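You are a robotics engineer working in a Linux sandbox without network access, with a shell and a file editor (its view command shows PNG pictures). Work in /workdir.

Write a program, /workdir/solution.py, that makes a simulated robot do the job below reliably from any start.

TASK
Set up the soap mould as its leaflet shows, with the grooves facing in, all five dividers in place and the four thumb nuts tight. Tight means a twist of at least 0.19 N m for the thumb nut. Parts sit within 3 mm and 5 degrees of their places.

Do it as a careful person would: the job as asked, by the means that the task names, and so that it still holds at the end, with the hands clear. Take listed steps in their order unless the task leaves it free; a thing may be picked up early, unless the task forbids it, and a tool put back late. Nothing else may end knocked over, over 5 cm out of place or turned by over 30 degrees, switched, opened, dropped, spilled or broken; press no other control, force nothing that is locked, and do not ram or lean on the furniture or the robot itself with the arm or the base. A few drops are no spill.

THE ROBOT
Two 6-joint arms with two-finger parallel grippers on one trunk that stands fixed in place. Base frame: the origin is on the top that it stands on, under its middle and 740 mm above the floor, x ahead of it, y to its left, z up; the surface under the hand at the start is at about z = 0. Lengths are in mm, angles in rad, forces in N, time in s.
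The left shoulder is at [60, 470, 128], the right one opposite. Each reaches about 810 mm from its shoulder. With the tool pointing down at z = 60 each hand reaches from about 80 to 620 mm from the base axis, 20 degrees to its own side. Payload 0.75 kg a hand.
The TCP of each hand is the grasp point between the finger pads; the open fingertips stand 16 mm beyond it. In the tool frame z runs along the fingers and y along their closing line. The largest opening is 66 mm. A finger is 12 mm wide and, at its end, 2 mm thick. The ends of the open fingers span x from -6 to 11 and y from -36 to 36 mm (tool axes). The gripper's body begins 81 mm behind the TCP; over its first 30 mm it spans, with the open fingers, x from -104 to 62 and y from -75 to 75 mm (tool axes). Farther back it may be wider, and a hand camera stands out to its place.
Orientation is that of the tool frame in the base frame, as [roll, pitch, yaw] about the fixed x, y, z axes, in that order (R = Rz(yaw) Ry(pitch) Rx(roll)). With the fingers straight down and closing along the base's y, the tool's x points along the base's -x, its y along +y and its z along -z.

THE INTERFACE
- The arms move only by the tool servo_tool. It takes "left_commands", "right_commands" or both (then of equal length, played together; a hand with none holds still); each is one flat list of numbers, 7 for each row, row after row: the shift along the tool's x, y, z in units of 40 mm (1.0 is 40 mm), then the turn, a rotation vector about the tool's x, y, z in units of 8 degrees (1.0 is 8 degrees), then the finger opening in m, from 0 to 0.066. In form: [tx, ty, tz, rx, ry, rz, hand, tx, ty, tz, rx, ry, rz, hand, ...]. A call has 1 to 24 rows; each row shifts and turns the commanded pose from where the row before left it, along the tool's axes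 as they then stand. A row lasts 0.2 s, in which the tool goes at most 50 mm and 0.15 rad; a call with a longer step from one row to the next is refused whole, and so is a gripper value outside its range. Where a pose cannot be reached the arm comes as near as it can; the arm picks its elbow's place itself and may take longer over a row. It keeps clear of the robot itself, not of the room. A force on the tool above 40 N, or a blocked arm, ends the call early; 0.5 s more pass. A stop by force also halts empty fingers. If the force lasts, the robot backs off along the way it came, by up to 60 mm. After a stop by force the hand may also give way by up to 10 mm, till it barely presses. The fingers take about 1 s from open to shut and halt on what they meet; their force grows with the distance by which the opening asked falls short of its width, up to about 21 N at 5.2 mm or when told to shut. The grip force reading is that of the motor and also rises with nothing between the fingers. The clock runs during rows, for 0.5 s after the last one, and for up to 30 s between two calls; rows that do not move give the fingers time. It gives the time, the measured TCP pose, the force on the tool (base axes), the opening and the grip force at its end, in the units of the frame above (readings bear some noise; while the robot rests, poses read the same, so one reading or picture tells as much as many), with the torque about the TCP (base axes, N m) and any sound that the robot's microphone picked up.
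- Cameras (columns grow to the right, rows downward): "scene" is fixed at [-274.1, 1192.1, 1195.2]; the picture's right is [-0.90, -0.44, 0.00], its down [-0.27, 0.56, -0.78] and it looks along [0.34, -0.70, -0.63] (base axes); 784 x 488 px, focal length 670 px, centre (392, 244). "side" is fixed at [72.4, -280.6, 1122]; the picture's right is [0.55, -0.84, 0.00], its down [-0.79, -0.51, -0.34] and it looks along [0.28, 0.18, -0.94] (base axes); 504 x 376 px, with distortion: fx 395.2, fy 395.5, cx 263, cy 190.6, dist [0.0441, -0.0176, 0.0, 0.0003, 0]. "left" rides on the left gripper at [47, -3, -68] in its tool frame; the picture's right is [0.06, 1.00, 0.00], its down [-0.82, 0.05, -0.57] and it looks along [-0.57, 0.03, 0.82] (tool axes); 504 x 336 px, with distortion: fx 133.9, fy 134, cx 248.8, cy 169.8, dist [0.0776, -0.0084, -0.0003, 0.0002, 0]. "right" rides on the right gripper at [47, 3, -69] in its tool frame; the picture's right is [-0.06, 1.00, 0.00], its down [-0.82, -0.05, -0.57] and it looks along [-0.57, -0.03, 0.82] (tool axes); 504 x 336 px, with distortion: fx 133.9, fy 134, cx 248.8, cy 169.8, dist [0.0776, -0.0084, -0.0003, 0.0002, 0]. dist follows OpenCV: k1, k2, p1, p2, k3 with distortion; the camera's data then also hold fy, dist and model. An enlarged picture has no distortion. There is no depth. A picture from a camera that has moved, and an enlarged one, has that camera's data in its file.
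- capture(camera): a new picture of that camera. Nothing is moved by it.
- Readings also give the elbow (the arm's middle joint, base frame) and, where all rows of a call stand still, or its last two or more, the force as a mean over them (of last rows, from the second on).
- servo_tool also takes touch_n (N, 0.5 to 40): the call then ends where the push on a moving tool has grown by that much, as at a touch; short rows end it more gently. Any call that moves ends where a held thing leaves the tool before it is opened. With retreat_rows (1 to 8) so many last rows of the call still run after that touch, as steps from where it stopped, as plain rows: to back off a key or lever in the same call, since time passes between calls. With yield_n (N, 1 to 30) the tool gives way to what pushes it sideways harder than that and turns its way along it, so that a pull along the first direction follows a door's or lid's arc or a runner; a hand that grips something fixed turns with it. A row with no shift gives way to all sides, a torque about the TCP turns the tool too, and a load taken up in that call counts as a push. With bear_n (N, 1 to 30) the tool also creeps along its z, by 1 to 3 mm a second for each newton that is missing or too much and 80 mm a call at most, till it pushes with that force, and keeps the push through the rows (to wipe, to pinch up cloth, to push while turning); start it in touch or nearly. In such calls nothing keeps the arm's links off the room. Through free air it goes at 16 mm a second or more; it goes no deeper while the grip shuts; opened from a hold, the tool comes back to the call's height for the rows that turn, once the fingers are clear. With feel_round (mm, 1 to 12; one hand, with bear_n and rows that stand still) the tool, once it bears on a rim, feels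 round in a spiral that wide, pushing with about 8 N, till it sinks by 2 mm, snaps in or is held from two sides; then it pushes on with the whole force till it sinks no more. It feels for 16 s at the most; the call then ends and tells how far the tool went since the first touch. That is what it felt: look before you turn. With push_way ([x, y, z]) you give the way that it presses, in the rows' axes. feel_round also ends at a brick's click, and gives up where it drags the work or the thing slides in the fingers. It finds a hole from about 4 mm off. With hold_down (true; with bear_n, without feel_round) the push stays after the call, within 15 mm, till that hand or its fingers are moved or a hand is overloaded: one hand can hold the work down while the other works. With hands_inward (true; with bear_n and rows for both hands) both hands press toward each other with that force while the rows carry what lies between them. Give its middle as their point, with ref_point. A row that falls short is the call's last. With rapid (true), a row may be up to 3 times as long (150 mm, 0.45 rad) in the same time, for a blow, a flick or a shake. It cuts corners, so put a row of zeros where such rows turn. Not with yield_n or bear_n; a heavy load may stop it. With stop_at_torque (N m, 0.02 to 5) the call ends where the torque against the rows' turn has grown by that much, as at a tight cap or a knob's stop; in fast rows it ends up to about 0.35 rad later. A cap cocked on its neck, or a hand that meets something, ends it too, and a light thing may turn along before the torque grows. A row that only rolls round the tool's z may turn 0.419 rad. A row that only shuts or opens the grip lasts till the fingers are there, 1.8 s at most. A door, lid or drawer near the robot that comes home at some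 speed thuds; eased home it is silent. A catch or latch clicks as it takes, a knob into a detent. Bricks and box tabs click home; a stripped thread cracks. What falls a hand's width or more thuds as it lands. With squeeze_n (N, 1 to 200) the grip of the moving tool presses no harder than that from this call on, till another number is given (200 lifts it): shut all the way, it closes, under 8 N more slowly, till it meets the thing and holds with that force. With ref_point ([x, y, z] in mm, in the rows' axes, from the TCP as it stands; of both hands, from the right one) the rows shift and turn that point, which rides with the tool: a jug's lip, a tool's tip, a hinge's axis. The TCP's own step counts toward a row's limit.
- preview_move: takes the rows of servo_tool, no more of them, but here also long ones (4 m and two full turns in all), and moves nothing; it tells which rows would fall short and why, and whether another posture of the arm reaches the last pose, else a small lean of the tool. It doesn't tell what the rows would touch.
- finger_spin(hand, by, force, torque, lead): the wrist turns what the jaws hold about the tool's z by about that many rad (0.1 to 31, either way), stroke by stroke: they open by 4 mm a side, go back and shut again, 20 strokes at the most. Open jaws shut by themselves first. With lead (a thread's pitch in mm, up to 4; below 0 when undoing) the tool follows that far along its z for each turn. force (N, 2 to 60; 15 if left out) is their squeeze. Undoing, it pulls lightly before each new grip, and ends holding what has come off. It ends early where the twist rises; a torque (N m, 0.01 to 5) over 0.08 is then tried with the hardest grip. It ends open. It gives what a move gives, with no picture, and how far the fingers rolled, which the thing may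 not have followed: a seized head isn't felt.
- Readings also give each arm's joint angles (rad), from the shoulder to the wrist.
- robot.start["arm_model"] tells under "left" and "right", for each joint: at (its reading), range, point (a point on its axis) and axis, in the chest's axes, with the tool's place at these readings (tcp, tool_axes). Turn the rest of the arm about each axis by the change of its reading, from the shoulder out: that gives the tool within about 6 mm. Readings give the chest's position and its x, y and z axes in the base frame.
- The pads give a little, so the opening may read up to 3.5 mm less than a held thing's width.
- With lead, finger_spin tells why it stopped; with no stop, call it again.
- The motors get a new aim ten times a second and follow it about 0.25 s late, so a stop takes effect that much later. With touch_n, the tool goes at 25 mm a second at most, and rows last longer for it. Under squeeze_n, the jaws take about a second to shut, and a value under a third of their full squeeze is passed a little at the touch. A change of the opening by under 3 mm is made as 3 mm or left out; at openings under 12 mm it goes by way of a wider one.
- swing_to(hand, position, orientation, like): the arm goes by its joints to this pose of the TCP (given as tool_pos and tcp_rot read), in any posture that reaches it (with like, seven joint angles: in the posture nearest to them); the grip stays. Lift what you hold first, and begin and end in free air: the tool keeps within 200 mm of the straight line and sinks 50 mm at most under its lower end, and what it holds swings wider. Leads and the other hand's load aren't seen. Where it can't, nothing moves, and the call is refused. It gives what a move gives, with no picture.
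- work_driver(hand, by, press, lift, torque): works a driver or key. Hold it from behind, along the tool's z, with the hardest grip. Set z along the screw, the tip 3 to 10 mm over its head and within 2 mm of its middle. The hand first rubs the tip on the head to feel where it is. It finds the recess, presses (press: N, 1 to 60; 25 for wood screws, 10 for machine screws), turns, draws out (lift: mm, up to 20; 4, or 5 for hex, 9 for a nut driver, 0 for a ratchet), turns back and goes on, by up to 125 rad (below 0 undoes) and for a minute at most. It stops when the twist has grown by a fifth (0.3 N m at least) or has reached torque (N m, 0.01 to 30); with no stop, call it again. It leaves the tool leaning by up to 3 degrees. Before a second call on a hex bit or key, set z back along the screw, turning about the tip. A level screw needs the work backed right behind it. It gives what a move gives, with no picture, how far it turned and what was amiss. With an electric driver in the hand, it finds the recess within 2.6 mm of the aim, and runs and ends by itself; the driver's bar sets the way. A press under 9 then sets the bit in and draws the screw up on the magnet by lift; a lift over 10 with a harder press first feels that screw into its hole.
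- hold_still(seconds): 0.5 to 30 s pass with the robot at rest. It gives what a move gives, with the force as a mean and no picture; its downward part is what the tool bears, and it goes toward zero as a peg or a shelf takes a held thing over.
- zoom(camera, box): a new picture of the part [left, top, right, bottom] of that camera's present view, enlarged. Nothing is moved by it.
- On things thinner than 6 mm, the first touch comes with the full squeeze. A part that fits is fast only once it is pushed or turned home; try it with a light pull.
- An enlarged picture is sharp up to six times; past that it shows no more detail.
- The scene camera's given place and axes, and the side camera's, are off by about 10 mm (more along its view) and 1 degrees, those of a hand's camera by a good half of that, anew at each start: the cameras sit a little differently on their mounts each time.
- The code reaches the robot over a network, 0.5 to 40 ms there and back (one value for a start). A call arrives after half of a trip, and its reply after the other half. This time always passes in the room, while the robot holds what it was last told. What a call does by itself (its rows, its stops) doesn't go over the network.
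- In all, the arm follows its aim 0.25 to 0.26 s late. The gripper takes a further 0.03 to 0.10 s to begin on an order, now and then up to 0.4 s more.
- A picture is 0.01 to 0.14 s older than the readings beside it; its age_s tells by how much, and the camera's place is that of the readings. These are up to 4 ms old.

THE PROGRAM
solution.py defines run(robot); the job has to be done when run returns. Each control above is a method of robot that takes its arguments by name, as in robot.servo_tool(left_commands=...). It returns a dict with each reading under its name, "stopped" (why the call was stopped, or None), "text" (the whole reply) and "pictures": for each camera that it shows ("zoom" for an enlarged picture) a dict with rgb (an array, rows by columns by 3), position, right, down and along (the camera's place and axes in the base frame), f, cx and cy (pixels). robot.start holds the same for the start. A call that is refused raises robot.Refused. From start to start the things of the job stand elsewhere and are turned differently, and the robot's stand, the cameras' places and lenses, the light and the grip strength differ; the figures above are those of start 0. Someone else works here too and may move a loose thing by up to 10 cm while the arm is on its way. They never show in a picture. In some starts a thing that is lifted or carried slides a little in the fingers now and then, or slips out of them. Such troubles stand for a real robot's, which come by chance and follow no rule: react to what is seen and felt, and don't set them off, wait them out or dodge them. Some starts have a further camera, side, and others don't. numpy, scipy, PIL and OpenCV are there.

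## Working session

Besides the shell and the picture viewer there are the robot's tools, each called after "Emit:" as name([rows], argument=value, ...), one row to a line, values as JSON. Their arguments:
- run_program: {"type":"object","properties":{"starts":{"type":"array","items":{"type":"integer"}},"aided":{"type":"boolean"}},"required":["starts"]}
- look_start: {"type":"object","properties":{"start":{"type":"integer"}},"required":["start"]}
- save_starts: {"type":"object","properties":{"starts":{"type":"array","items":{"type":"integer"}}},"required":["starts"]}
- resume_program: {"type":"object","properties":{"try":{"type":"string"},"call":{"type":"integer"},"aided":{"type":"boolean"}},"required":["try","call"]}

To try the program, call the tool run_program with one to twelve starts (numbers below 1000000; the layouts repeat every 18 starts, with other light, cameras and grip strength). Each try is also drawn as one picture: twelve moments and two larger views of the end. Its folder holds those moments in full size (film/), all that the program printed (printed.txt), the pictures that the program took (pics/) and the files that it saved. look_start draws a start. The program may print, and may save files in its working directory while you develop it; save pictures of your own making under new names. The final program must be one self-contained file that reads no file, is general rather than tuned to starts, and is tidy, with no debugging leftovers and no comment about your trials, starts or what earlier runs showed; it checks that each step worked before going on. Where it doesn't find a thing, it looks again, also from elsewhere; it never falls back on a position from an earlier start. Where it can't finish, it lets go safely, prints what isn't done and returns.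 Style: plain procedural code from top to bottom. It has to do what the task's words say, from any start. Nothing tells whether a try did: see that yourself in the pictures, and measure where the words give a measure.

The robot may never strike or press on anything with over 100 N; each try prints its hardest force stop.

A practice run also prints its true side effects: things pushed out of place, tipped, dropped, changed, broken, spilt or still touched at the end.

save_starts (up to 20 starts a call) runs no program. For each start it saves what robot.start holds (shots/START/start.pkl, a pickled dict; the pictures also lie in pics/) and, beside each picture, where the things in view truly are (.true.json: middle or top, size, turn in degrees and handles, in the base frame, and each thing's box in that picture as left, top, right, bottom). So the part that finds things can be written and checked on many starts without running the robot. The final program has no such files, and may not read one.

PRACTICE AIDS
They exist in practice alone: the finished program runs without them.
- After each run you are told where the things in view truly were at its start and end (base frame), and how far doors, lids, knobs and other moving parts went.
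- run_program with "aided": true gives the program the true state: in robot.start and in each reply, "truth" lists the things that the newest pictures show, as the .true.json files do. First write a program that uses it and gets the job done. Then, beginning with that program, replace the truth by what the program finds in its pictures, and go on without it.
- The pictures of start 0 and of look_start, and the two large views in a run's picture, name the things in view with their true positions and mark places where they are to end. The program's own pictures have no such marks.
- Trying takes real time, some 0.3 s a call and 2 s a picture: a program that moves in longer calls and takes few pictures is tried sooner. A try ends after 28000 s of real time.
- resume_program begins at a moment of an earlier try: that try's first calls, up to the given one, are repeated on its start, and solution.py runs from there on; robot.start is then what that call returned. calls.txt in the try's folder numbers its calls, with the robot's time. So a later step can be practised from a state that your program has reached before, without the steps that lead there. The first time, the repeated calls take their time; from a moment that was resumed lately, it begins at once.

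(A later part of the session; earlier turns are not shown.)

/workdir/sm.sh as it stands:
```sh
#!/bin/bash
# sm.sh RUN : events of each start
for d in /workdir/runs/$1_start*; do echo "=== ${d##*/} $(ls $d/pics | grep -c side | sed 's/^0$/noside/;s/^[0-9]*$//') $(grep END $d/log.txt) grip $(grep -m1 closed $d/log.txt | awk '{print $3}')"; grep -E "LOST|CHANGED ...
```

Emit:
run_program(starts=[1014,99991,345678,1001,456789,912345,45679,56780,7777], aided=true)

```text
start 1014: the program ran to its end; ended at 1219 s after 1018 calls; force stops 0; side effects: none; picture: runs/033_start1014/film.png
truly, at the start (base frame, mm): long mould wall middle [460.0, -5.0, 30.0], turned -90.0 degrees; short mould wall middle [303.0, -183.0, 35.0], turned -180.0 degrees; long divider middle [460.0, -305.0, 26.0], turned -90.0 degrees; clamp bar middle [425.0, 290.0, 16.0], turned -90.0 degrees; long mould wall middle [518.0, -5.0, 30.0], turned 90.0 degrees; short mould wall middle [303.0, -233.0, 35.0], turned 0.0 degrees; long divider middle [518.0, -305.0, 26.0], turned -90.0 degrees; clamp bar middle [475.0, 290.0, 16.0], turned -90.0 degrees; short divider middle [310.0, -295.0, 26.0], turned 0.0 degrees; short divider middle [310.0, -347.0, 26.0], turned 0.0 degrees; short divider middle [310.0, -399.0, 26.0], turned 0.0 degrees; mould lid middle [218.0, 284.0, 32.0], turned 59.0 degrees; thumb nut middle [552.0, 444.0, 12.0], turned 38.0 degrees; thumb nut middle [532.0, 387.0, 18.0], turned 136.0 degrees; thumb nut middle [546.0, 282.0, 18.0], turned 20.0 degrees; thumb nut middle [546.0, 176.0, 18.0], turned -150.0 degrees
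truly, at the end (base frame, mm): long mould wall middle [237.0, -5.0, 47.0], turned -90.0 degrees; short mould wall middle [312.0, 110.0, 52.0], turned 180.0 degrees; long divider middle [289.0, -4.0, 43.0], turned -90.0 degrees; clamp bar middle [425.0, 290.0, 16.0], turned -90.0 degrees; long mould wall middle [388.0, -5.0, 47.0], turned 90.0 degrees; short mould wall middle [312.0, -120.0, 52.0], turned 0.0 degrees; long divider middle [335.0, -4.0, 43.0], turned -90.0 degrees; clamp bar middle [475.0, 290.0, 16.0], turned -90.0 degrees; short divider middle [312.0, -59.0, 43.0], turned 0.0 degrees; short divider middle [312.0, -5.0, 43.0], turned 0.0 degrees; short divider middle [313.0, 49.0, 43.0], turned 0.0 degrees; mould lid middle [308.0, 43.0, 106.0], turned 84.0 degrees; thumb nut middle [552.0, 445.0, 11.0], turned 37.0 degrees; thumb nut middle [532.0, 387.0, 18.0], turned 136.0 degrees; thumb nut middle [546.0, 282.0, 18.0], turned 20.0 degrees; thumb nut middle [546.0, 176.0, 18.0], turned -150.0 degrees

start 99991: the program ran to its end; ended at 1646 s after 1302 calls; force stops 0; side effects: none; picture: runs/033_start99991/film.png
truly, at the start (base frame, mm): long mould wall middle [460.0, -5.0, 30.0], turned -90.0 degrees; short mould wall middle [303.0, -183.0, 35.0], turned -180.0 degrees; long divider middle [460.0, -305.0, 26.0], turned -90.0 degrees; clamp bar middle [425.0, 290.0, 16.0], turned -90.0 degrees; long mould wall middle [518.0, -5.0, 30.0], turned 90.0 degrees; short mould wall middle [303.0, -233.0, 35.0], turned 0.0 degrees; long divider middle [518.0, -305.0, 26.0], turned -90.0 degrees; clamp bar middle [475.0, 290.0, 16.0], turned -90.0 degrees; short divider middle [310.0, -295.0, 26.0], turned 0.0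 degrees; short divider middle [310.0, -347.0, 26.0], turned 0.0 degrees; short divider middle [310.0, -399.0, 26.0], turned 0.0 degrees; mould lid middle [218.0, 261.0, 32.0], turned 81.0 degrees; thumb nut middle [379.0, 396.0, 18.0], turned -141.0 degrees; thumb nut middle [575.0, 368.0, 11.0], turned -16.0 degrees; thumb nut middle [520.0, 323.0, 18.0], turned 71.0 degrees; thumb nut middle [518.0, 188.0, 18.0], turned -109.0 degrees
truly, at the end (base frame, mm): long mould wall middle [226.0, 16.0, 63.0], turned -90.0 degrees; short mould wall middle [303.0, -183.0, 35.0], turned 180.0 degrees; long divider middle [460.0, -305.0, 26.0], turned -90.0 degrees; clamp bar middle [425.0, 290.0, 16.0], turned -90.0 degrees; long mould wall middle [236.0, 54.0, 113.0], turned 93.0 degrees; short mould wall middle [233.0, 23.0, 35.0], turned -95.0 degrees; long divider middle [518.0, -305.0, 26.0], turned -90.0 degrees; clamp bar middle [475.0, 290.0, 16.0], turned -90.0 degrees; short divider middle [310.0, -295.0, 26.0], turned 0.0 degrees; short divider middle [310.0, -347.0, 26.0], turned 0.0 degrees; short divider middle [310.0, -399.0, 26.0], turned 0.0 degrees; mould lid middle [218.0, 261.0, 32.0], turned 81.0 degrees; thumb nut middle [379.0, 396.0, 18.0], turned -141.0 degrees; thumb nut middle [576.0, 368.0, 11.0], turned -16.0 degrees; thumb nut middle [520.0, 323.0, 18.0], turned 71.0 degrees; thumb nut middle [518.0, 188.0, 18.0], turned -109.0 degrees

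start 345678: the program ran to its end; ended at 2112 s after 1632 calls; force stops 0; side effects: none; picture: runs/033_start345678/film.png
truly, at the start (base frame, mm): long mould wall middle [460.0, -5.0, 30.0], turned -90.0 degrees; short mould wall middle [303.0, -183.0, 35.0], turned -180.0 degrees; long divider middle [460.0, -305.0, 26.0], turned -90.0 degrees; clamp bar middle [425.0, 290.0, 16.0], turned -90.0 degrees; long mould wall middle [518.0, -5.0, 30.0], turned 90.0 degrees; short mould wall middle [303.0, -233.0, 35.0], turned 0.0 degrees; long divider middle [518.0, -305.0, 26.0], turned -90.0 degrees; clamp bar middle [475.0, 290.0, 16.0], turned -90.0 degrees; short divider middle [310.0, -295.0, 26.0], turned 0.0 degrees; short divider middle [310.0, -347.0, 26.0], turned 0.0 degrees; short divider middle [310.0, -399.0, 26.0], turned 0.0 degrees; mould lid middle [218.0, 284.0, 32.0], turned 59.0 degrees; thumb nut middle [552.0, 444.0, 12.0], turned 38.0 degrees; thumb nut middle [532.0, 387.0, 18.0], turned 136.0 degrees; thumb nut middle [546.0, 282.0, 18.0], turned 20.0 degrees; thumb nut middle [546.0, 176.0, 18.0], turned -150.0 degrees
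truly, at the end (base frame, mm): long mould wall middle [232.0, -5.0, 47.0], turned -91.0 degrees; short mould wall middle [309.0, 108.0, 52.0], turned 178.0 degrees; long divider middle [283.0, -6.0, 43.0], turned -91.0 degrees; clamp bar middle [382.0, -9.0, 83.0], turned -91.0 degrees; long mould wall middle [382.0, -8.0, 47.0], turned 89.0 degrees; short mould wall middle [304.0, -121.0, 52.0], turned -1.0 degrees; long divider middle [329.0, -7.0, 43.0], turned -91.0 degrees; clamp bar middle [231.0, -4.0, 83.0], turned 88.0 degrees; short divider middle [306.0, -60.0, 43.0], turned -1.0 degrees; short divider middle [306.0, -7.0, 43.0], turned 179.0 degrees; short divider middle [307.0, 47.0, 43.0], turned 179.0 degrees; mould lid middle [307.0, -5.0, 83.0], turned 89.0 degrees; thumb nut middle [229.0, -119.0, 97.0], turned -123.0 degrees; thumb nut middle [234.0, 109.0, 97.0], turned 149.0 degrees; thumb nut middle [384.0, 106.0, 97.0], turned 92.0 degrees; thumb nut middle [379.0, -122.0, 97.0], turned -81.0 degrees

start 1001: the program ran to its end; ended at 2295 s after 1804 calls; force stops 0; side effects: none; picture: runs/033_start1001/film.png
truly, at the start (base frame, mm): long mould wall middle [460.0, 45.0, 30.0], turned -90.0 degrees; short mould wall middle [303.0, -133.0, 35.0], turned -180.0 degrees; long divider middle [460.0, -255.0, 26.0], turned -90.0 degrees; clamp bar middle [425.0, 340.0, 16.0], turned -90.0 degrees; long mould wall middle [518.0, 45.0, 30.0], turned 90.0 degrees; short mould wall middle [351.0, -188.0, 35.0], turned 6.0 degrees; long divider middle [518.0, -255.0, 26.0], turned -90.0 degrees; clamp bar middle [475.0, 340.0, 16.0], turned -90.0 degrees; short divider middle [310.0, -245.0, 26.0], turned 0.0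 degrees; short divider middle [310.0, -297.0, 26.0], turned 0.0 degrees; short divider middle [310.0, -349.0, 26.0], turned 0.0 degrees; mould lid middle [276.0, 371.0, 32.0], turned -18.0 degrees; thumb nut middle [576.0, 323.0, 10.0], turned 179.0 degrees; thumb nut middle [530.0, 370.0, 18.0], turned -90.0 degrees; thumb nut middle [551.0, 460.0, 18.0], turned -151.0 degrees; thumb nut middle [530.0, 250.0, 18.0], turned -90.0 degrees
truly, at the end (base frame, mm): long mould wall middle [223.0, 58.0, 47.0], turned -94.0 degrees; short mould wall middle [305.0, 166.0, 52.0], turned 176.0 degrees; long divider middle [275.0, 54.0, 43.0], turned 87.0 degrees; clamp bar middle [373.0, 48.0, 83.0], turned 86.0 degrees; long mould wall middle [374.0, 48.0, 47.0], turned 86.0 degrees; short mould wall middle [291.0, -62.0, 52.0], turned -4.0 degrees; long divider middle [321.0, 51.0, 43.0], turned 87.0 degrees; clamp bar middle [224.0, 57.0, 83.0], turned 86.0 degrees; short divider middle [295.0, -1.0, 43.0], turned -4.0 degrees; short divider middle [302.0, 107.0, 43.0], turned 176.0 degrees; short divider middle [298.0, 53.0, 43.0], turned -4.0 degrees; mould lid middle [298.0, 53.0, 83.0], turned 87.0 degrees; thumb nut middle [366.0, -66.0, 97.0], turned 148.0 degrees; thumb nut middle [231.0, 171.0, 97.0], turned -64.0 degrees; thumb nut middle [381.0, 161.0, 97.0], turned -58.0 degrees; thumb nut middle [216.0, -56.0, 97.0], turned -95.0 degrees

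start 456789: the program ran to its end; ended at 2080 s after 1619 calls; force stops 0; side effects: none; picture: runs/033_start456789/film.png
truly, at the start (base frame, mm): long mould wall middle [460.0, -5.0, 30.0], turned -90.0 degrees; short mould wall middle [319.0, -183.0, 35.0], turned 176.0 degrees; long divider middle [460.0, -305.0, 26.0], turned -90.0 degrees; clamp bar middle [248.0, 194.0, 16.0], turned -159.0 degrees; long mould wall middle [518.0, -5.0, 30.0], turned 90.0 degrees; short mould wall middle [345.0, -479.0, 13.0], turned -7.0 degrees; long divider middle [518.0, -305.0, 26.0], turned -90.0 degrees; clamp bar middle [461.0, 293.0, 16.0], turned -90.0 degrees; short divider middle [310.0, -295.0, 26.0], turned 0.0 degrees; short divider middle [310.0, -347.0, 26.0], turned 0.0 degrees; short divider middle [310.0, -399.0, 26.0], turned 0.0 degrees; mould lid middle [288.0, 367.0, 32.0], turned -180.0 degrees; thumb nut middle [530.0, 380.0, 18.0], turned -90.0 degrees; thumb nut middle [550.0, 318.0, 18.0], turned 127.0 degrees; thumb nut middle [562.0, 445.0, 10.0], turned 163.0 degrees; thumb nut middle [545.0, 202.0, 18.0], turned -176.0 degrees
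truly, at the end (base frame, mm): long mould wall middle [225.0, 0.0, 47.0], turned -93.0 degrees; short mould wall middle [294.0, -119.0, 52.0], turned -3.0 degrees; long divider middle [277.0, -3.0, 43.0], turned -93.0 degrees; clamp bar middle [375.0, -9.0, 83.0], turned 87.0 degrees; long mould wall middle [376.0, -8.0, 47.0], turned 87.0 degrees; short mould wall middle [307.0, 110.0, 52.0], turned 177.0 degrees; long divider middle [323.0, -5.0, 43.0], turned -93.0 degrees; clamp bar middle [225.0, 0.0, 83.0], turned 87.0 degrees; short divider middle [298.0, -59.0, 43.0], turned 177.0 degrees; short divider middle [300.0, -5.0, 43.0], turned -3.0 degrees; short divider middle [303.0, 50.0, 43.0], turned 177.0 degrees; mould lid middle [300.0, -3.0, 83.0], turned -93.0 degrees; thumb nut middle [231.0, 113.0, 97.0], turned 76.0 degrees; thumb nut middle [381.0, 105.0, 97.0], turned 170.0 degrees; thumb nut middle [370.0, -122.0, 97.0], turned -4.0 degrees; thumb nut middle [220.0, -115.0, 97.0], turned -23.0 degrees

start 912345: the program ran to its end; ended at 2105 s after 1621 calls; force stops 0; side effects: none; picture: runs/033_start912345/film.png
truly, at the start (base frame, mm): long mould wall middle [460.0, -5.0, 30.0], turned -90.0 degrees; short mould wall middle [315.0, -168.0, 35.0], turned 6.0 degrees; long divider middle [460.0, -305.0, 26.0], turned -90.0 degrees; clamp bar middle [425.0, 290.0, 16.0], turned -90.0 degrees; long mould wall middle [491.0, -221.0, 30.0], turned -89.0 degrees; short mould wall middle [339.0, -441.0, 35.0], turned 1.0 degrees; long divider middle [518.0, -305.0, 26.0], turned -90.0 degrees; clamp bar middle [475.0, 447.0, 15.0], turned -93.0 degrees; short divider middle [310.0, -295.0, 26.0], turned 0.0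 degrees; short divider middle [310.0, -347.0, 26.0], turned 0.0 degrees; short divider middle [310.0, -399.0, 26.0], turned 0.0 degrees; mould lid middle [252.0, 302.0, 32.0], turned -11.0 degrees; thumb nut middle [530.0, 380.0, 18.0], turned -90.0 degrees; thumb nut middle [377.0, 162.0, 18.0], turned 147.0 degrees; thumb nut middle [588.0, 259.0, 8.0], turned -180.0 degrees; thumb nut middle [530.0, 200.0, 18.0], turned -90.0 degrees
truly, at the end (base frame, mm): long mould wall middle [380.0, -8.0, 47.0], turned 87.0 degrees; short mould wall middle [298.0, -120.0, 52.0], turned -3.0 degrees; long divider middle [282.0, -4.0, 43.0], turned -93.0 degrees; clamp bar middle [379.0, -10.0, 83.0], turned -93.0 degrees; long mould wall middle [229.0, -1.0, 47.0], turned -93.0 degrees; short mould wall middle [311.0, 109.0, 52.0], turned 177.0 degrees; long divider middle [328.0, -6.0, 43.0], turned -93.0 degrees; clamp bar middle [229.0, -1.0, 83.0], turned 87.0 degrees; short divider middle [302.0, -59.0, 43.0], turned -3.0 degrees; short divider middle [305.0, -5.0, 43.0], turned -3.0 degrees; short divider middle [308.0, 50.0, 43.0], turned 177.0 degrees; mould lid middle [304.0, -4.0, 83.0], turned -93.0 degrees; thumb nut middle [235.0, 113.0, 97.0], turned 65.0 degrees; thumb nut middle [385.0, 105.0, 97.0], turned -112.0 degrees; thumb nut middle [224.0, -115.0, 97.0], turned -55.0 degrees; thumb nut middle [373.0, -123.0, 97.0], turned -14.0 degrees

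start 45679: the program ran to its end; ended at 2415 s after 1931 calls; force stops 0; side effects: none; picture: runs/033_start45679/film.png
truly, at the start (base frame, mm): long mould wall middle [465.0, -51.0, 30.0], turned 95.0 degrees; short mould wall middle [303.0, -183.0, 35.0], turned -180.0 degrees; long divider middle [460.0, -305.0, 26.0], turned -90.0 degrees; clamp bar middle [425.0, 290.0, 16.0], turned -90.0 degrees; long mould wall middle [518.0, -5.0, 30.0], turned 90.0 degrees; short mould wall middle [338.0, -249.0, 35.0], turned 7.0 degrees; long divider middle [518.0, -305.0, 26.0], turned -90.0 degrees; clamp bar middle [475.0, 290.0, 16.0], turned -90.0 degrees; short divider middle [310.0, -295.0, 26.0], turned 0.0 degrees; short divider middle [310.0, -347.0, 26.0], turned 0.0 degrees; short divider middle [310.0, -399.0, 26.0], turned 0.0 degrees; mould lid middle [269.0, 366.0, 32.0], turned 67.0 degrees; thumb nut middle [484.0, 444.0, 12.0], turned -6.0 degrees; thumb nut middle [440.0, 451.0, 11.0], turned -157.0 degrees; thumb nut middle [580.0, 353.0, 8.0], turned 146.0 degrees; thumb nut middle [530.0, 200.0, 18.0], turned -90.0 degrees
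truly, at the end (base frame, mm): long mould wall middle [381.0, -4.0, 47.0], turned 90.0 degrees; short mould wall middle [305.0, 110.0, 52.0], turned 180.0 degrees; long divider middle [282.0, -4.0, 43.0], turned -90.0 degrees; clamp bar middle [381.0, -5.0, 83.0], turned -90.0 degrees; long mould wall middle [230.0, -3.0, 47.0], turned -90.0 degrees; short mould wall middle [305.0, -119.0, 52.0], turned 0.0 degrees; long divider middle [328.0, -4.0, 43.0], turned -90.0 degrees; clamp bar middle [230.0, -3.0, 83.0], turned 89.0 degrees; short divider middle [306.0, -58.0, 43.0], turned 0.0 degrees; short divider middle [306.0, -4.0, 43.0], turned 0.0 degrees; short divider middle [306.0, 51.0, 43.0], turned 180.0 degrees; mould lid middle [305.0, -3.0, 83.0], turned 90.0 degrees; thumb nut middle [230.0, -118.0, 97.0], turned -118.0 degrees; thumb nut middle [380.0, -119.0, 97.0], turned 92.0 degrees; thumb nut middle [381.0, 109.0, 97.0], turned -2.0 degrees; thumb nut middle [231.0, 110.0, 97.0], turned 46.0 degrees

start 56780: the program ran to its end; ended at 2374 s after 1919 calls; force stops 0; side effects: none; picture: runs/033_start56780/film.png
truly, at the start (base frame, mm): long mould wall middle [460.0, -5.0, 30.0], turned -90.0 degrees; short mould wall middle [303.0, -183.0, 35.0], turned -180.0 degrees; long divider middle [460.0, -305.0, 26.0], turned -90.0 degrees; clamp bar middle [425.0, 290.0, 16.0], turned -90.0 degrees; long mould wall middle [496.0, -15.0, 30.0], turned 89.0 degrees; short mould wall middle [342.0, -255.0, 35.0], turned 3.0 degrees; long divider middle [518.0, -305.0, 26.0], turned -90.0 degrees; clamp bar middle [475.0, 290.0, 16.0], turned -90.0 degrees; short divider middle [310.0, -295.0, 26.0], turned 0.0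 degrees; short divider middle [310.0, -347.0, 26.0], turned 0.0 degrees; short divider middle [310.0, -399.0, 26.0], turned 0.0 degrees; mould lid middle [259.0, 317.0, 32.0], turned -131.0 degrees; thumb nut middle [564.0, 459.0, 8.0], turned -106.0 degrees; thumb nut middle [563.0, 316.0, 18.0], turned 4.0 degrees; thumb nut middle [530.0, 260.0, 18.0], turned -90.0 degrees; thumb nut middle [538.0, 114.0, 18.0], turned -176.0 degrees
truly, at the end (base frame, mm): long mould wall middle [234.0, -5.0, 47.0], turned -90.0 degrees; short mould wall middle [310.0, -118.0, 52.0], turned 0.0 degrees; long divider middle [333.0, -4.0, 43.0], turned -90.0 degrees; clamp bar middle [384.0, -4.0, 83.0], turned -90.0 degrees; long mould wall middle [385.0, -4.0, 47.0], turned 90.0 degrees; short mould wall middle [309.0, 111.0, 52.0], turned -180.0 degrees; long divider middle [287.0, -4.0, 43.0], turned -90.0 degrees; clamp bar middle [234.0, -3.0, 83.0], turned 90.0 degrees; short divider middle [310.0, -58.0, 43.0], turned -180.0 degrees; short divider middle [310.0, -4.0, 43.0], turned 0.0 degrees; short divider middle [310.0, 50.0, 43.0], turned -180.0 degrees; mould lid middle [310.0, -2.0, 83.0], turned 90.0 degrees; thumb nut middle [234.0, 110.0, 97.0], turned -13.0 degrees; thumb nut middle [384.0, 111.0, 97.0], turned 69.0 degrees; thumb nut middle [385.0, -117.0, 97.0], turned 90.0 degrees; thumb nut middle [235.0, -118.0, 97.0], turned 120.0 degrees

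start 7777: the program ran to its end; ended at 2065 s after 1597 calls; force stops 0; side effects: none; picture: runs/033_start7777/film.png
truly, at the start (base frame, mm): long mould wall middle [460.0, -5.0, 30.0], turned -90.0 degrees; short mould wall middle [303.0, -183.0, 35.0], turned -180.0 degrees; long divider middle [460.0, -305.0, 26.0], turned -90.0 degrees; clamp bar middle [425.0, 290.0, 16.0], turned -90.0 degrees; long mould wall middle [518.0, -5.0, 30.0], turned 90.0 degrees; short mould wall middle [303.0, -233.0, 35.0], turned 0.0 degrees; long divider middle [518.0, -305.0, 26.0], turned -90.0 degrees; clamp bar middle [475.0, 290.0, 16.0], turned -90.0 degrees; short divider middle [310.0, -295.0, 26.0], turned 0.0 degrees; short divider middle [310.0, -347.0, 26.0], turned 0.0 degrees; short divider middle [310.0, -399.0, 26.0], turned 0.0 degrees; mould lid middle [218.0, 261.0, 32.0], turned 81.0 degrees; thumb nut middle [379.0, 396.0, 18.0], turned -141.0 degrees; thumb nut middle [575.0, 368.0, 11.0], turned -16.0 degrees; thumb nut middle [520.0, 323.0, 18.0], turned 71.0 degrees; thumb nut middle [518.0, 188.0, 18.0], turned -109.0 degrees
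truly, at the end (base frame, mm): long mould wall middle [236.0, -5.0, 47.0], turned -90.0 degrees; short mould wall middle [311.0, -121.0, 52.0], turned 0.0 degrees; long divider middle [335.0, -5.0, 43.0], turned -90.0 degrees; clamp bar middle [387.0, -7.0, 83.0], turned -90.0 degrees; long mould wall middle [387.0, -5.0, 47.0], turned 90.0 degrees; short mould wall middle [312.0, 109.0, 52.0], turned 180.0 degrees; long divider middle [289.0, -5.0, 43.0], turned -90.0 degrees; clamp bar middle [236.0, -5.0, 83.0], turned 90.0 degrees; short divider middle [311.0, -60.0, 43.0], turned 0.0 degrees; short divider middle [312.0, -6.0, 43.0], turned 0.0 degrees; short divider middle [313.0, 49.0, 43.0], turned 180.0 degrees; mould lid middle [311.0, -4.0, 83.0], turned -90.0 degrees; thumb nut middle [387.0, 108.0, 97.0], turned 93.0 degrees; thumb nut middle [237.0, -120.0, 97.0], turned 120.0 degrees; thumb nut middle [387.0, -120.0, 97.0], turned 80.0 degrees; thumb nut middle [237.0, 108.0, 97.0], turned -23.0 degrees
```

```bash
cd /workdir; ./sm.sh 033 | cut -c1-200 | grep -v COMPARE | head -120; grep -E "^(mould|camera)" runs/033*/log.txt
```

```text
=== 033_start1001  END call 1804 t 2295.5 real 4401 cpu 226 grip 33.0
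Twists of the nuts, N m: 0.37 0.32 0.32 0.36
=== 033_start1014  END call 1018 t 1218.9 real 2059 cpu 166 grip 20.8
  missing ['lid']
  missing ['lid']
   STOPPED stopped in row 18 (left hand): the held thing left the tool; the commanded pose is now the measured one [-3.1, 5.6, -2.1] [  2.02  21.35 178.1 ]
   LOST lid
   LOST lid
  missing ['lid']
  missing ['lid']
  missing ['lid']
  missing ['lid']
   LOST lid
  gone nut [240.3  452.33  14.2 ] 0.15471148092456796
  missing ['lid']
Not done: 1 x lid not in place; 2 x bar not in place; 4 x nut not in place
Twists of the nuts, N m:
=== 033_start345678  END call 1632 t 2111.7 real 4039 cpu 197 grip 30.2
Twists of the nuts, N m: 0.36 0.29 0.30 0.42
=== 033_start456789  END call 1619 t 2079.9 real 3852 cpu 214 grip 32.9
   CHANGED 8.80553576287762 0.012764372123716474 truth [ 205. -300.   26.] y-90 t0 est-truth [1.2 3.3 0.7] y90.1 t1.4
   LOST nut
Twists of the nuts, N m: 0.30 0.33 0.38 0.36
=== 033_start45679  END call 1931 t 2415.4 real 4172 cpu 250 grip 31.7
   CHANGED 2.468519602830125 3.1233058805236005 truth [-1.  0. 52.] y90 t0 est-truth [ 1.3  1.1 -2.8] y-90.3 t178.6
   CHANGED 1.5992189349020367 3.1209528174402363 truth [-3.  2. 52.] y90 t180 est-truth [ 0.7 -0.  -2.3] y90.2 t178.5
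Twists of the nuts, N m: 0.36 0.44 0.36 0.28
=== 033_start56780  END call 1919 t 2373.7 real 4524 cpu 224 grip 25.7
   STOPPED stopped in row 7 (left hand): the held thing left the tool; the commanded pose is now the measured one [0.8, 0.9, 0.0] [147.32  18.2   82.79]
   LOST long wall
   LOST nut
Twists of the nuts, N m: 0.29 0.25 0.27 0.27
=== 033_start7777  END call 1597 t 2065.1 real 3829 cpu 198 grip 32.8
Twists of the nuts, N m: 0.42 0.38 0.30 0.33
=== 033_start912345  END call 1621 t 2104.8 real 3823 cpu 202 grip 26.8
Twists of the nuts, N m: 0.34 0.28 0.37 0.27
=== 033_start99991  END call 1302 t 1646.1 real 2501 cpu 305 grip 20.4
   LOST long wall
  gone short wall [145.44 -27.9   28.93] 0.4126967056065871
   LOST long wall
  gone short wall [ 278.75 -303.32   12.02] 0.0697149066455529
   LOST long wall
  gone short wall [-79.65  25.67  34.07] 0.0
  gone long wall [-84.98  12.12  52.23] 0.0
  missing ['long wall', 'short wall']
   LOST long wall
  missing ['short wall']
   LOST long wall
   LOST long wall
  gone short wall [49.31 46.62 92.45] 0.019009432731208715
   CHANGED 21.243132821955943 0.07320361661929814 truth [62.  3. 47.] y90 t0 est-truth [ -0.9 -44.6  23.4] y89.9 t12.0
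   CHANGED 17.55910618043765 3.0845728354934074 truth [62.  3. 47.] y90 t0 est-truth [  1.1 -52.7   7.9] y-89.9 t173.1
   LOST long wall
  gone short wall [-25.34 243.54  50.78] 0.04445740125250518
  missing ['long wall']
  gone short wall [-78.92  30.53  32.7 ] 0.0
   CHANGED 5.515277409272218 3.1384430308366777 truth [-87.  21.  63.] y-90 t180 est-truth [ 359.6 -375.2  -45.7] y-90.0 t85.9
   LOST long wall
  gone short wall [276.71 342.73  19.84] 0.06991861217665123
  missing ['long wall']
Not done: 1 x long wall not in place; 2 x short wall not in place; 2 x long divider not in place; 3 x short divider not in place; 1 x lid not in place; 2 x bar not in pla
Twists of the nuts, N m:
runs/033_start1001/log.txt:mould 0.44 205 [309.52  40.39   0.     0.    -0.    -0.12]
runs/033_start1001/log.txt:camera scene 0.48 530 [1.05 1.01 0.94]
runs/033_start1014/log.txt:mould 0.32 119 [322.46  -7.24  -0.    -0.    -0.     0.31]
runs/033_start1014/log.txt:camera scene 0.44 408 [1.   1.01 1.  ]
runs/033_start345678/log.txt:mould 0.48 237 [310.05  -8.88   0.    -0.    -0.    -0.11]
runs/033_start345678/log.txt:camera scene 0.45 479 [0.99 1.02 0.99]
runs/033_start456789/log.txt:mould 0.36 183 [316.33  -7.93  -0.    -0.    -0.     0.18]
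runs/033_start456789/log.txt:camera scene 0.44 501 [1.04 1.02 0.95]
runs/033_start45679/log.txt:mould 0.41 184 [310.6   -8.49  -0.    -0.    -0.    -0.11]
runs/033_start45679/log.txt:camera scene 0.5 498 [1.01 1.01 0.98]
runs/033_start56780/log.txt:mould 0.43 257 [331.87  -9.59  -0.    -0.    -0.     0.69]
runs/033_start56780/log.txt:camera scene 0.42 744 [0.98 1.02 1.  ]
runs/033_start7777/log.txt:mould 0.25 192 [317.72  -8.93  -0.    -0.    -0.     0.37]
runs/033_start7777/log.txt:camera scene 0.45 803 [1.01 1.01 0.98]
runs/033_start912345/log.txt:mould 0.43 152 [314.87  -3.02   0.    -0.     0.     0.33]
runs/033_start912345/log.txt:camera scene 0.47 424 [0.97 1.02 1.01]
runs/033_start99991/log.txt:mould 0.42 200 [318.32  -1.12  -0.     0.     0.     0.16]
runs/033_start99991/log.txt:camera scene 0.43 463 [1.06 1.01 0.94]
```

```bash
cd /workdir && grep -v -E "^      (move|travel|grooves|turns)" runs/033_start99991/log.txt | cut -c1-210 | sed -n 1,150p
```

```text
base 0.24 314.0 -6.0 92.5 0.49 327 [313.26  -6.39  -0.     0.     0.     1.96]
base 0.14 314.0 10.0 92.5 0.49 328 [313.59  -3.24  -0.     0.     0.     2.08]
base 0.14 314.0 -22.0 92.5 0.49 327 [313.15  -9.43  -0.    -0.     0.     1.86]
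base 0.03 338.0 -8.0 92.5 0.48 327 [317.84  -6.64  -0.     0.    -0.     2.08]
base 0.03 310.0 -14.0 97.5 0.49 327 [313.03  -7.2   -0.    -0.     0.     3.16]
base 0.03 312.0 -32.0 97.5 0.49 328 [313.41 -10.42  -0.    -0.     0.     3.11]
mould 0.42 200 [318.32  -1.12  -0.     0.     0.     0.16]
[1 c8] mould base:0.43/664 mat:0.33/673 leaflet:0.54/400
camera scene 0.43 463 [1.06 1.01 0.94]
mount left [ 2.05 -0.32  0.69  0.21  0.35 -0.04] [0.58, 0.69]
mount left [-0.03  0.02  0.03  0.02  0.03  0.  ] [0.85, 0.77]
mount left [-0.03  0.03 -0.03  0.02  0.01 -0.  ] [0.58, 0.69]
[2 c15] hand base:0.41/171 left d[-0.3  5.6  0.1 -1.8 -0.   3.4]
[3 c17] hand base:0.42/230 left d[ 0.2 -0.4 -0.3  0.3 -0.1 -0.1]
[4 c20] hand base:0.45/150 left d[ 0.6 -0.6 -0.1  0.   0.1 -0.1]
[5 c22] hand base:0.44/161 left d[-0.3  0.6  0.   0.  -0.   0. ]
[6 c24] hand base:0.57/187 left d[ 0.2 -0.7  0.3  0.  -0.1 -0. ]
mount right [ 2.37  4.54 -2.43 -0.1  -0.43 -0.09] [0.65, 0.49]
mount right [ 0.08 -0.02  0.05 -0.   -0.06 -0.01] [0.8, 0.81]
mount right [ 0.08  0.04 -0.05  0.02 -0.05 -0.  ] [0.67, 0.5]
[7 c32] hand base:0.44/165 right d[-3.2 -5.9 -0.5 -1.1 -0.4  3.1]
[8 c34] hand base:0.44/221 right d[ 0.4 -0.1 -0.5 -0.3 -0.2 -0. ]
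[9 c37] hand base:0.47/155 right d[-0.5 -1.4 -0.6  0.   0.1  0. ]
[10 c39] hand base:0.48/161 right d[ 0.   0.6  0.5 -0.  -0.1  0.1]
[11 c41] hand base:0.41/185 right d[ 1.8 -0.8 -0.2 -0.4  0.   0. ]
[12 c49] hand base:0.58/105 mat:0.57/82 left d[ 0.5 -0.5 -1.6  0.  -0.3 -0. ]
[13 c53] hand base:0.56/60 mat:0.60/78 left d[ 0.6  0.5 -0.8  0.1 -0.2  0. ]
[14 c57] hand base:0.49/128 mat:0.35/119 left d[-1.1  0.1 -0.5 -0.   0.1  0. ]
[15 c61] hand base:0.42/164 mat:0.35/139 left d[-0.2  0.1  0.   0.1 -0.   0.1]
[16 c66] hand base:0.58/109 mat:0.56/63 right d[ 0.8  1.2 -2.  -0.1 -0.5 -0. ]
[17 c70] hand base:0.46/66 mat:0.62/73 right d[-0.2 -0.2 -0.  -0.2 -0.1  0.1]
[18 c74] hand base:0.28/109 mat:0.49/118 right d[-0.5  0.1  0.6  0.1  0.1  0.1]
[19 c78] hand base:0.42/164 mat:0.50/138 right d[-0.4 -0.8  0.2 -0.1  0.   0. ]
  find lid 0 0 [-95. 266.  31.] 0.53 0.53 826
  find long divider 0 0 [ 205. -301.   26.] 0.45 0.44 301
  find long divider 0 0 [ 147. -301.   26.] 0.35 0.35 533
  find short divider 0 0 [  -3. -343.   26.] 0.67 0.67 375
  find short divider 0 0 [  -3. -291.   27.] 0.52 0.52 365
  find short divider 0 0 [  -3. -395.   26.] 0.43 0.43 500
  find bar 0 0 [112. 295.  17.] 0.63 0.63 594
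  find bar 0 0 [162. 295.  17.] 0.59 0.59 798
  find long wall 0 0 [206.  -0.  30.] 0.49 0.49 898
  find long wall 0 0 [  12. -229.   40.] 0.37 0.37 631
  find short wall 0 0 [ -10. -179.   35.] 0.57 0.6 641
  find short wall 0 0 [145. -28.  29.] 0.25 0.31 643
      nut turns [(1, 0.49, 65), (177, 0.32, 51)]
  find nut 0 0 [208. 328.  19.] 0.49 0.49 176
      nut turns [(1, 0.46, 55), (175, 0.29, 43)]
  find nut 0 0 [206. 193.  18.] 0.46 0.46 161
      nut turns [(2, 0.43, 67), (177, 0.24, 41)]
  find nut 0 0 [ 66. 402.  19.] 0.41 0.43 220
      nut turns [(44, 0.3, 27), (142, 0.22, 17)]
  find nut 0 0 [262. 373.  13.] 0.16 0.3 149
  COMPARE long wall 0.37 truth [147.   0.  30.] y-90 t0 est-truth [-134.7 -228.6   10.3] y-0.2 t1.2
  COMPARE short wall 0.31 truth [ -10. -178.   35.] y-180 t0 est-truth [155.4 150.1  -6.1] y-89.9 t1.8
  missing []
PLAN long wall [  12.29 -228.58   40.3 ] 0.2 r[x14 l0]>goal(-75,0,47 y-90 t0)
[20 c85] inspect long wall:0.53/332 mat:0.43/159 base:0.24/263 right d[-1.4 -0.3 -0.1 -0.1 -0.1  0.1] part d[-1.4  0.4 -0.7  0.   0.  -0. ]
[21 c88] inspect long wall:0.53/256 mat:0.46/32 base:0.27/183 right d[-0.1 -0.2 -0.2  0.   0.   0. ] part d[-0.  -0.2  0.1  0.   0.2 -0. ]
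   at grip [-0.5  0.7  0.6 -0.  -0.2  0.1] truth [147.   0.  30.] y-90 t0 est-truth [-136.1 -228.3    9.6] y-0.2 t1.4
   closed 15.4 20.4
CHECKPOINT long wall call 93 t 156.4 real 267 cpu 35
[22 c97] inspect long wall:0.48/406 mat:0.46/95 base:0.30/217 right d[-0.7 -0.4 -0.2 -0.2 -0.   0. ] part d[ 0.7 -0.   0.4 -0.4 -0.5  0.1]
CARRY long wall 0.1 r[x13 l1]>goal(-76,-0,47 y-90 t0)
[23 c103] inspect long wall:0.48/367 mat:0.56/111 base:0.64/153 right d[ 0.4  0.4  0.2 -0.2 -0.2  0. ] part d[-0.4  0.1 -0.6  0.1  0.2 -0. ]
[24 c109] inspect long wall:0.48/368 mat:0.56/114 base:0.62/158 right d[ 0.1 -0.   0.1 -0.  -0.1  0. ] part d[ 0.   0.1 -0.   0.2  0.  -0. ]
   line up 0.93 1.13 truth [147.   0.  30.] y-90 t0 est-truth [-222.8   -0.4   97.4] y-90.3 t0.2
      lower 70 [ 1.6 -1.3 -1.2] [-1.1, -2.9, -0.5]
[25 c115] inspect long wall:0.50/367 mat:0.55/121 base:0.65/168 right d[ 0.1  0.1 -0.1 -0.  -0.1  0. ] part d[-0.2 -0.   0.1  0.   0.6  0. ]
   ledge 76 76 1.2 [ 2.  -6.2]
      lower -2 [ 1.3  3.5 11.7] [1.9, 2.3, 17.5]
[26 c124] inspect long wall:0.45/384 mat:0.51/210 base:0.60/327 right d[ 0.   0.3  0.5 -0.1 -0.1  0. ] part d[-0.  -0.4 -0.6 -0.3 -0.8 -0.1]
   left 3.6 10.1 truth [147.   0.  30.] y-90 t0 est-truth [-221.5    3.8   25.8] y-90.1 t0.5
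[27 c129] inspect long wall:0.48/376 mat:0.51/173 base:0.58/314 right d[-0.1 -0.1  0.1 -0.  -0.  -0. ] part d[-0.8 -0.3 -1.2 -1.   0.4 -0. ]
   left 4.5 9.7 truth [147.   0.  30.] y-90 t0 est-truth [-221.8    4.6   24.7] y-90.1 t1.1
   LOST long wall
A long wall is not where it should be; looking for it again.
[28 c138] hand base:0.31/21 mat:0.63/105 left d[-1.  -0.2  0.4  0.  -0.1 -0.1]
[29 c142] hand mat:0.65/91 left d[-0.6 -0.6 -0.5  0.  -0.1  0. ]
[30 c146] hand base:0.48/59 mat:0.45/70 left d[ 0.7  0.3  0.4 -0.  -0.   0.1]
[31 c150] hand base:0.42/104 mat:0.50/49 left d[-0.1  0.1 -0.2  0.  -0.   0. ]
[32 c156] hand base:0.28/18 mat:0.69/105 right d[-0.6  1.   0.  -0.  -0.1  0.1]
[33 c160] hand mat:0.72/93 right d[-0.6  0.8 -0.4 -0.1 -0.1  0. ]
[34 c164] hand base:0.27/67 mat:0.50/64 right d[ 0.2  0.2 -0.5 -0.1 -0.1  0.1]
[35 c168] hand base:0.40/104 mat:0.48/72 right d[ 0.  -0.2 -0.6  0.  -0.1 -0. ]
  gone short wall [145.44 -27.9   28.93] 0.4126967056065871
  in mould long wall 0 [np.float64(0.01), np.float64(0.0)] [-0.6  0.2 -1.2]
  in mould long wall 1 [np.float64(0.0), np.float64(0.0)] [0. 0. 0.]
  find long wall 0 0 [146.   1.  33.] 0.41 0.53 641
  find short wall 1 0 [ 279. -303.   12.] 0.2 0.29 311
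  COMPARE short wall 0.29 truth [ -10. -178.   35.] y180 t0 est-truth [ 288.8 -125.3  -23. ] y89.1 t93.1
  missing []
CHECKPOINT long wall call 170 t 246.5 real 380 cpu 49
PLAN long wall [145.51   0.83  33.02] 0.6 r[x14 l24]>goal(-75,-0,47 y-90 t0)
[36 c176] inspect long wall:0.70/384 mat:0.59/151 base:0.23/553 right d[ 1.5  0.6  0.8  0.  -0.2 -0.2] part d[ 0.7  3.3 -2.5  1.3  1.4  0.6]
[37 c176] inspectB long wall:0.70/385 mat:0.59/153 base:0.30/521 right d[-0.6  1.7  1.7 -0.  -0.4 -0.1] part d[ 2.3  4.4 -4.2  1.3  1.3  0.5]
[38 c179] inspect long wall:0.73/264 mat:0.63/55 base:0.35/144 right d[-0.2  0.8  0.3 -0.  -0.  -0. ] part d[ 0.1  0.   0.   0.  -0.2  0. ]
   at grip [-1.2 -0.2  0.8 -0.1 -0.   0.1] truth [147.   0.  30.] y-90 t0 est-truth [ 3.  -1.7 -1. ] y-90.1 t2.8
   closed 15.4 19.8
CHECKPOINT long wall call 184 t 265.2 real 400 cpu 51
[39 c188] inspect long wall:0.69/376 mat:0.64/103 base:0.34/211 right d[ 0.3  0.6  0.5 -0.  -0.1 -0. ] part d[ 0.3  0.1 -0.2  0.9 -0.3  0.4]
CARRY long wall 0.4 r[x14 l24]>goal(-78,-0,47 y-90 t0)
[40 c193] inspect long wall:0.44/376 mat:0.51/80 base:0.49/93 right d[-0.1 -0.6  1.   0.3 -0.1 -0.1] part d[ 0.   0.1 -0.1  0.2 -0.1 -0.1]
[41 c199] inspect long wall:0.42/400 mat:0.49/89 base:0.48/115 right d[-0.2 -0.7 -0.4  0.2 -0.  -0.1] part d[ 0.   0.2 -0.2  0.7 -0.1  0.1]
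   line up 1.38 2.3 truth [-79.   0. 130.] y-91 t1 est-truth [ 0.3 -1.1 -1.1] y-90.3 t0.5
[42 c206] inspect long wall:0.47/400 mat:0.50/88 base:0.51/121 right d[-0.3 -0.4 -0.1  0.1 -0.  -0.1] part d[-0.1  0.3  0.6  0.5  0.4 -0.1]
   line up 1.55 4.7 truth [-77.   1. 131.] y-90 t1 est-truth [ 0.5 -0.8 -0.9] y-90.1 t0.9
[43 c213] inspect long wall:0.42/399 mat:0.49/90 base:0.50/108 right d[-0.  -0.6  0.2  0.1 -0.  -0.1] part d[ 0.1 -0.2 -0.6 -0.3 -0.3  0.1]
   line up 0.72 0.29 truth [-78.   1. 127.] y-91 t2 est-truth [ 0.3 -0.9 -1. ] y-90.4 t0.6
      lower 70 [-0.3  0.3  0.1] [0.3, 0.1, 1.3]
[44 c219] inspect long wall:0.45/414 mat:0.38/106 base:0.50/116 right d[-0.1 -0.3 -0.   0.1 -0.  -0.1] part d[ 0.4  0.2 -0.6  0.  -3.  -0.9]
   ledge 76 76 1.2 [ 2.  -0.7]
      lower 79 [-0.4 -0.7 -1.2] [-0.6, 2.5, -5.8]
      lower 70 [ 2.9 -0.8 -1.5] [0.8, 1.1, 0.8]
[45 c226] inspect long wall:0.51/406 mat:0.28/213 base:0.48/133 right d[-0.2  0.4  0.1  0.1  0.   0.2] part d[ 0.2 -0.  -0.8  0.3 -2.   0.5]
   ledge 76 76 2 [ 2.9 -3.9]
      lower -2 [ 3.3 10.7 31.2] [-4.5, -13.7, 28.9]
[46 c235] inspect long wall:0.35/412 mat:0.31/237 base:0.32/364 right d[ 0.4 -1.  -0.3 -0.2  0.1 -0.1] part d[  2.3  -1.8 -10.3  -1.3  -1.5   0.2]
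   left 9.3 23.3 truth [-74.   1.  63.] y-90 t0 est-truth [-0.5  8.   2.4] y-90.3 t2.2
[47 c240] inspect long wall:0.36/415 mat:0.33/244 base:0.34/370 right d[-0.3 -0.3  0.1 -0.1  0.  -0. ] part d[-0.4 -0.2 -1.4 -0.2  0.6 -0.1]
   left 9.7 23.4 truth [-74.   1.  63.] y-90 t0 est-truth [-0.7  8.4  1.1] y-90.4 t2.8
   LOST long wall
A long wall is not where it should be; looking for it again.
[48 c249] hand base:0.26/140 mat:0.41/76 left d[-0.4 -0.9 -0.  -0.  -0.  -0.1]
[49 c253] hand base:0.39/120 mat:0.48/56 left d[-0.5 -0.1 -0.1  0.1  0.  -0.1]
[50 c257] hand base:0.13/85 mat:0.39/83 left d[-0.1 -0.  -0.2  0.   0.1 -0.1]
[51 c261] hand base:0.16/138 mat:0.38/101 left d[-0.4 -0.   0.1  0.   0.  -0.1]
[52 c267] hand base:0.30/105 mat:0.40/70 right d[-0.4 -0.1  0.   0.  -0.1 -0. ]
[53 c271] hand base:0.11/112 mat:0.55/53 right d[-0.2 -0.  -0.2 -0.1 -0.   0.1]
[54 c275] hand base:0.07/49 mat:0.36/116 right d[ 0.  0. -0.  0.  0. -0.]
[55 c279] hand base:0.18/125 mat:0.40/148 right d[-0.1 -0.6  0.4 -0.  -0.   0.1]
  gone short wall [ 278.75 -303.32   12.02] 0.0697149066455529
  in mould long wall 0 [np.float64(0.0), np.float64(0.04)] [-0.6  0.  78.7]
  in mould long wall 1 [np.float64(0.07), np.float64(0.0)] [-1.2 -0.6  1. ]
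  find short wall 0 0 [-56.  -8.  60.] 0.11 0.11 651
  find short wall 1 0 [-80.  26.  34.] 0.17 0.27 394
  find long wall 1 1 [-85.  12.  52.] 0.19 0.24 171
  COMPARE long wall 0.24 truth [-74.   1.  63.] y-90 t0 est-truth [-11.   11.1 -10.8] y90.1 t84.1
  missing []
CHECKPOINT long wall call 281 t 379.9 real 586 cpu 75
PLAN long wall [205.63  -0.27  29.94] 1.4 r[x-14 l32]>goal(61,-1,47 y90 t0)
[56 c287] inspect long wall:0.66/365 mat:0.72/207 base:0.32/92 right d[ 0.1 -0.3 -2.2  0.1 -0.  -0.2] part d[-2.  -0.1  1.4  0.3  0.  -0. ]
[57 c290] inspect long wall:0.64/271 mat:0.76/75 base:0.27/76 right d[-0.   0.4 -0.1 -0.  -0.   0. ] part d[ 0.2 -0.1 -0.  -0.   0.1  0.1]
   at grip [-1.6  0.3  0.8  0.2  0.1 -0.1] truth [205.   0.  30.] y90 t0 est-truth [ 0.8 -2.2  1.3] y90.1 t0.6
   closed 15.4 20.0
CHECKPOINT long wall call 295 t 399.0 real 609 cpu 77
[58 c299] inspect long wall:0.69/382 mat:0.70/101 base:0.30/104 right d[-0.1 -0.1 -1.3  0.   0.  -0.1] part d[ 0.2 -0.  -1.4 -0.3  0.1 -0.3]
CARRY long wall 0.7 r[x-15 l32]>goal(63,0,47 y90 t0)
[59 c304] inspect long wall:0.68/381 mat:0.61/61 base:0.25/153 right d[ 0.4  0.2  0.3 -0.1  0.  -0. ] part d[-0.1 -0.2  0.8  0.  -0.6 -0.1]
[60 c310] inspect long wall:0.68/381 mat:0.60/58 base:0.16/136 right d[ 0.1 -0.   0.1 -0.1 -0.  -0. ] part d[ 0.  -0.   0.  -0.1 -0.   0. ]
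```

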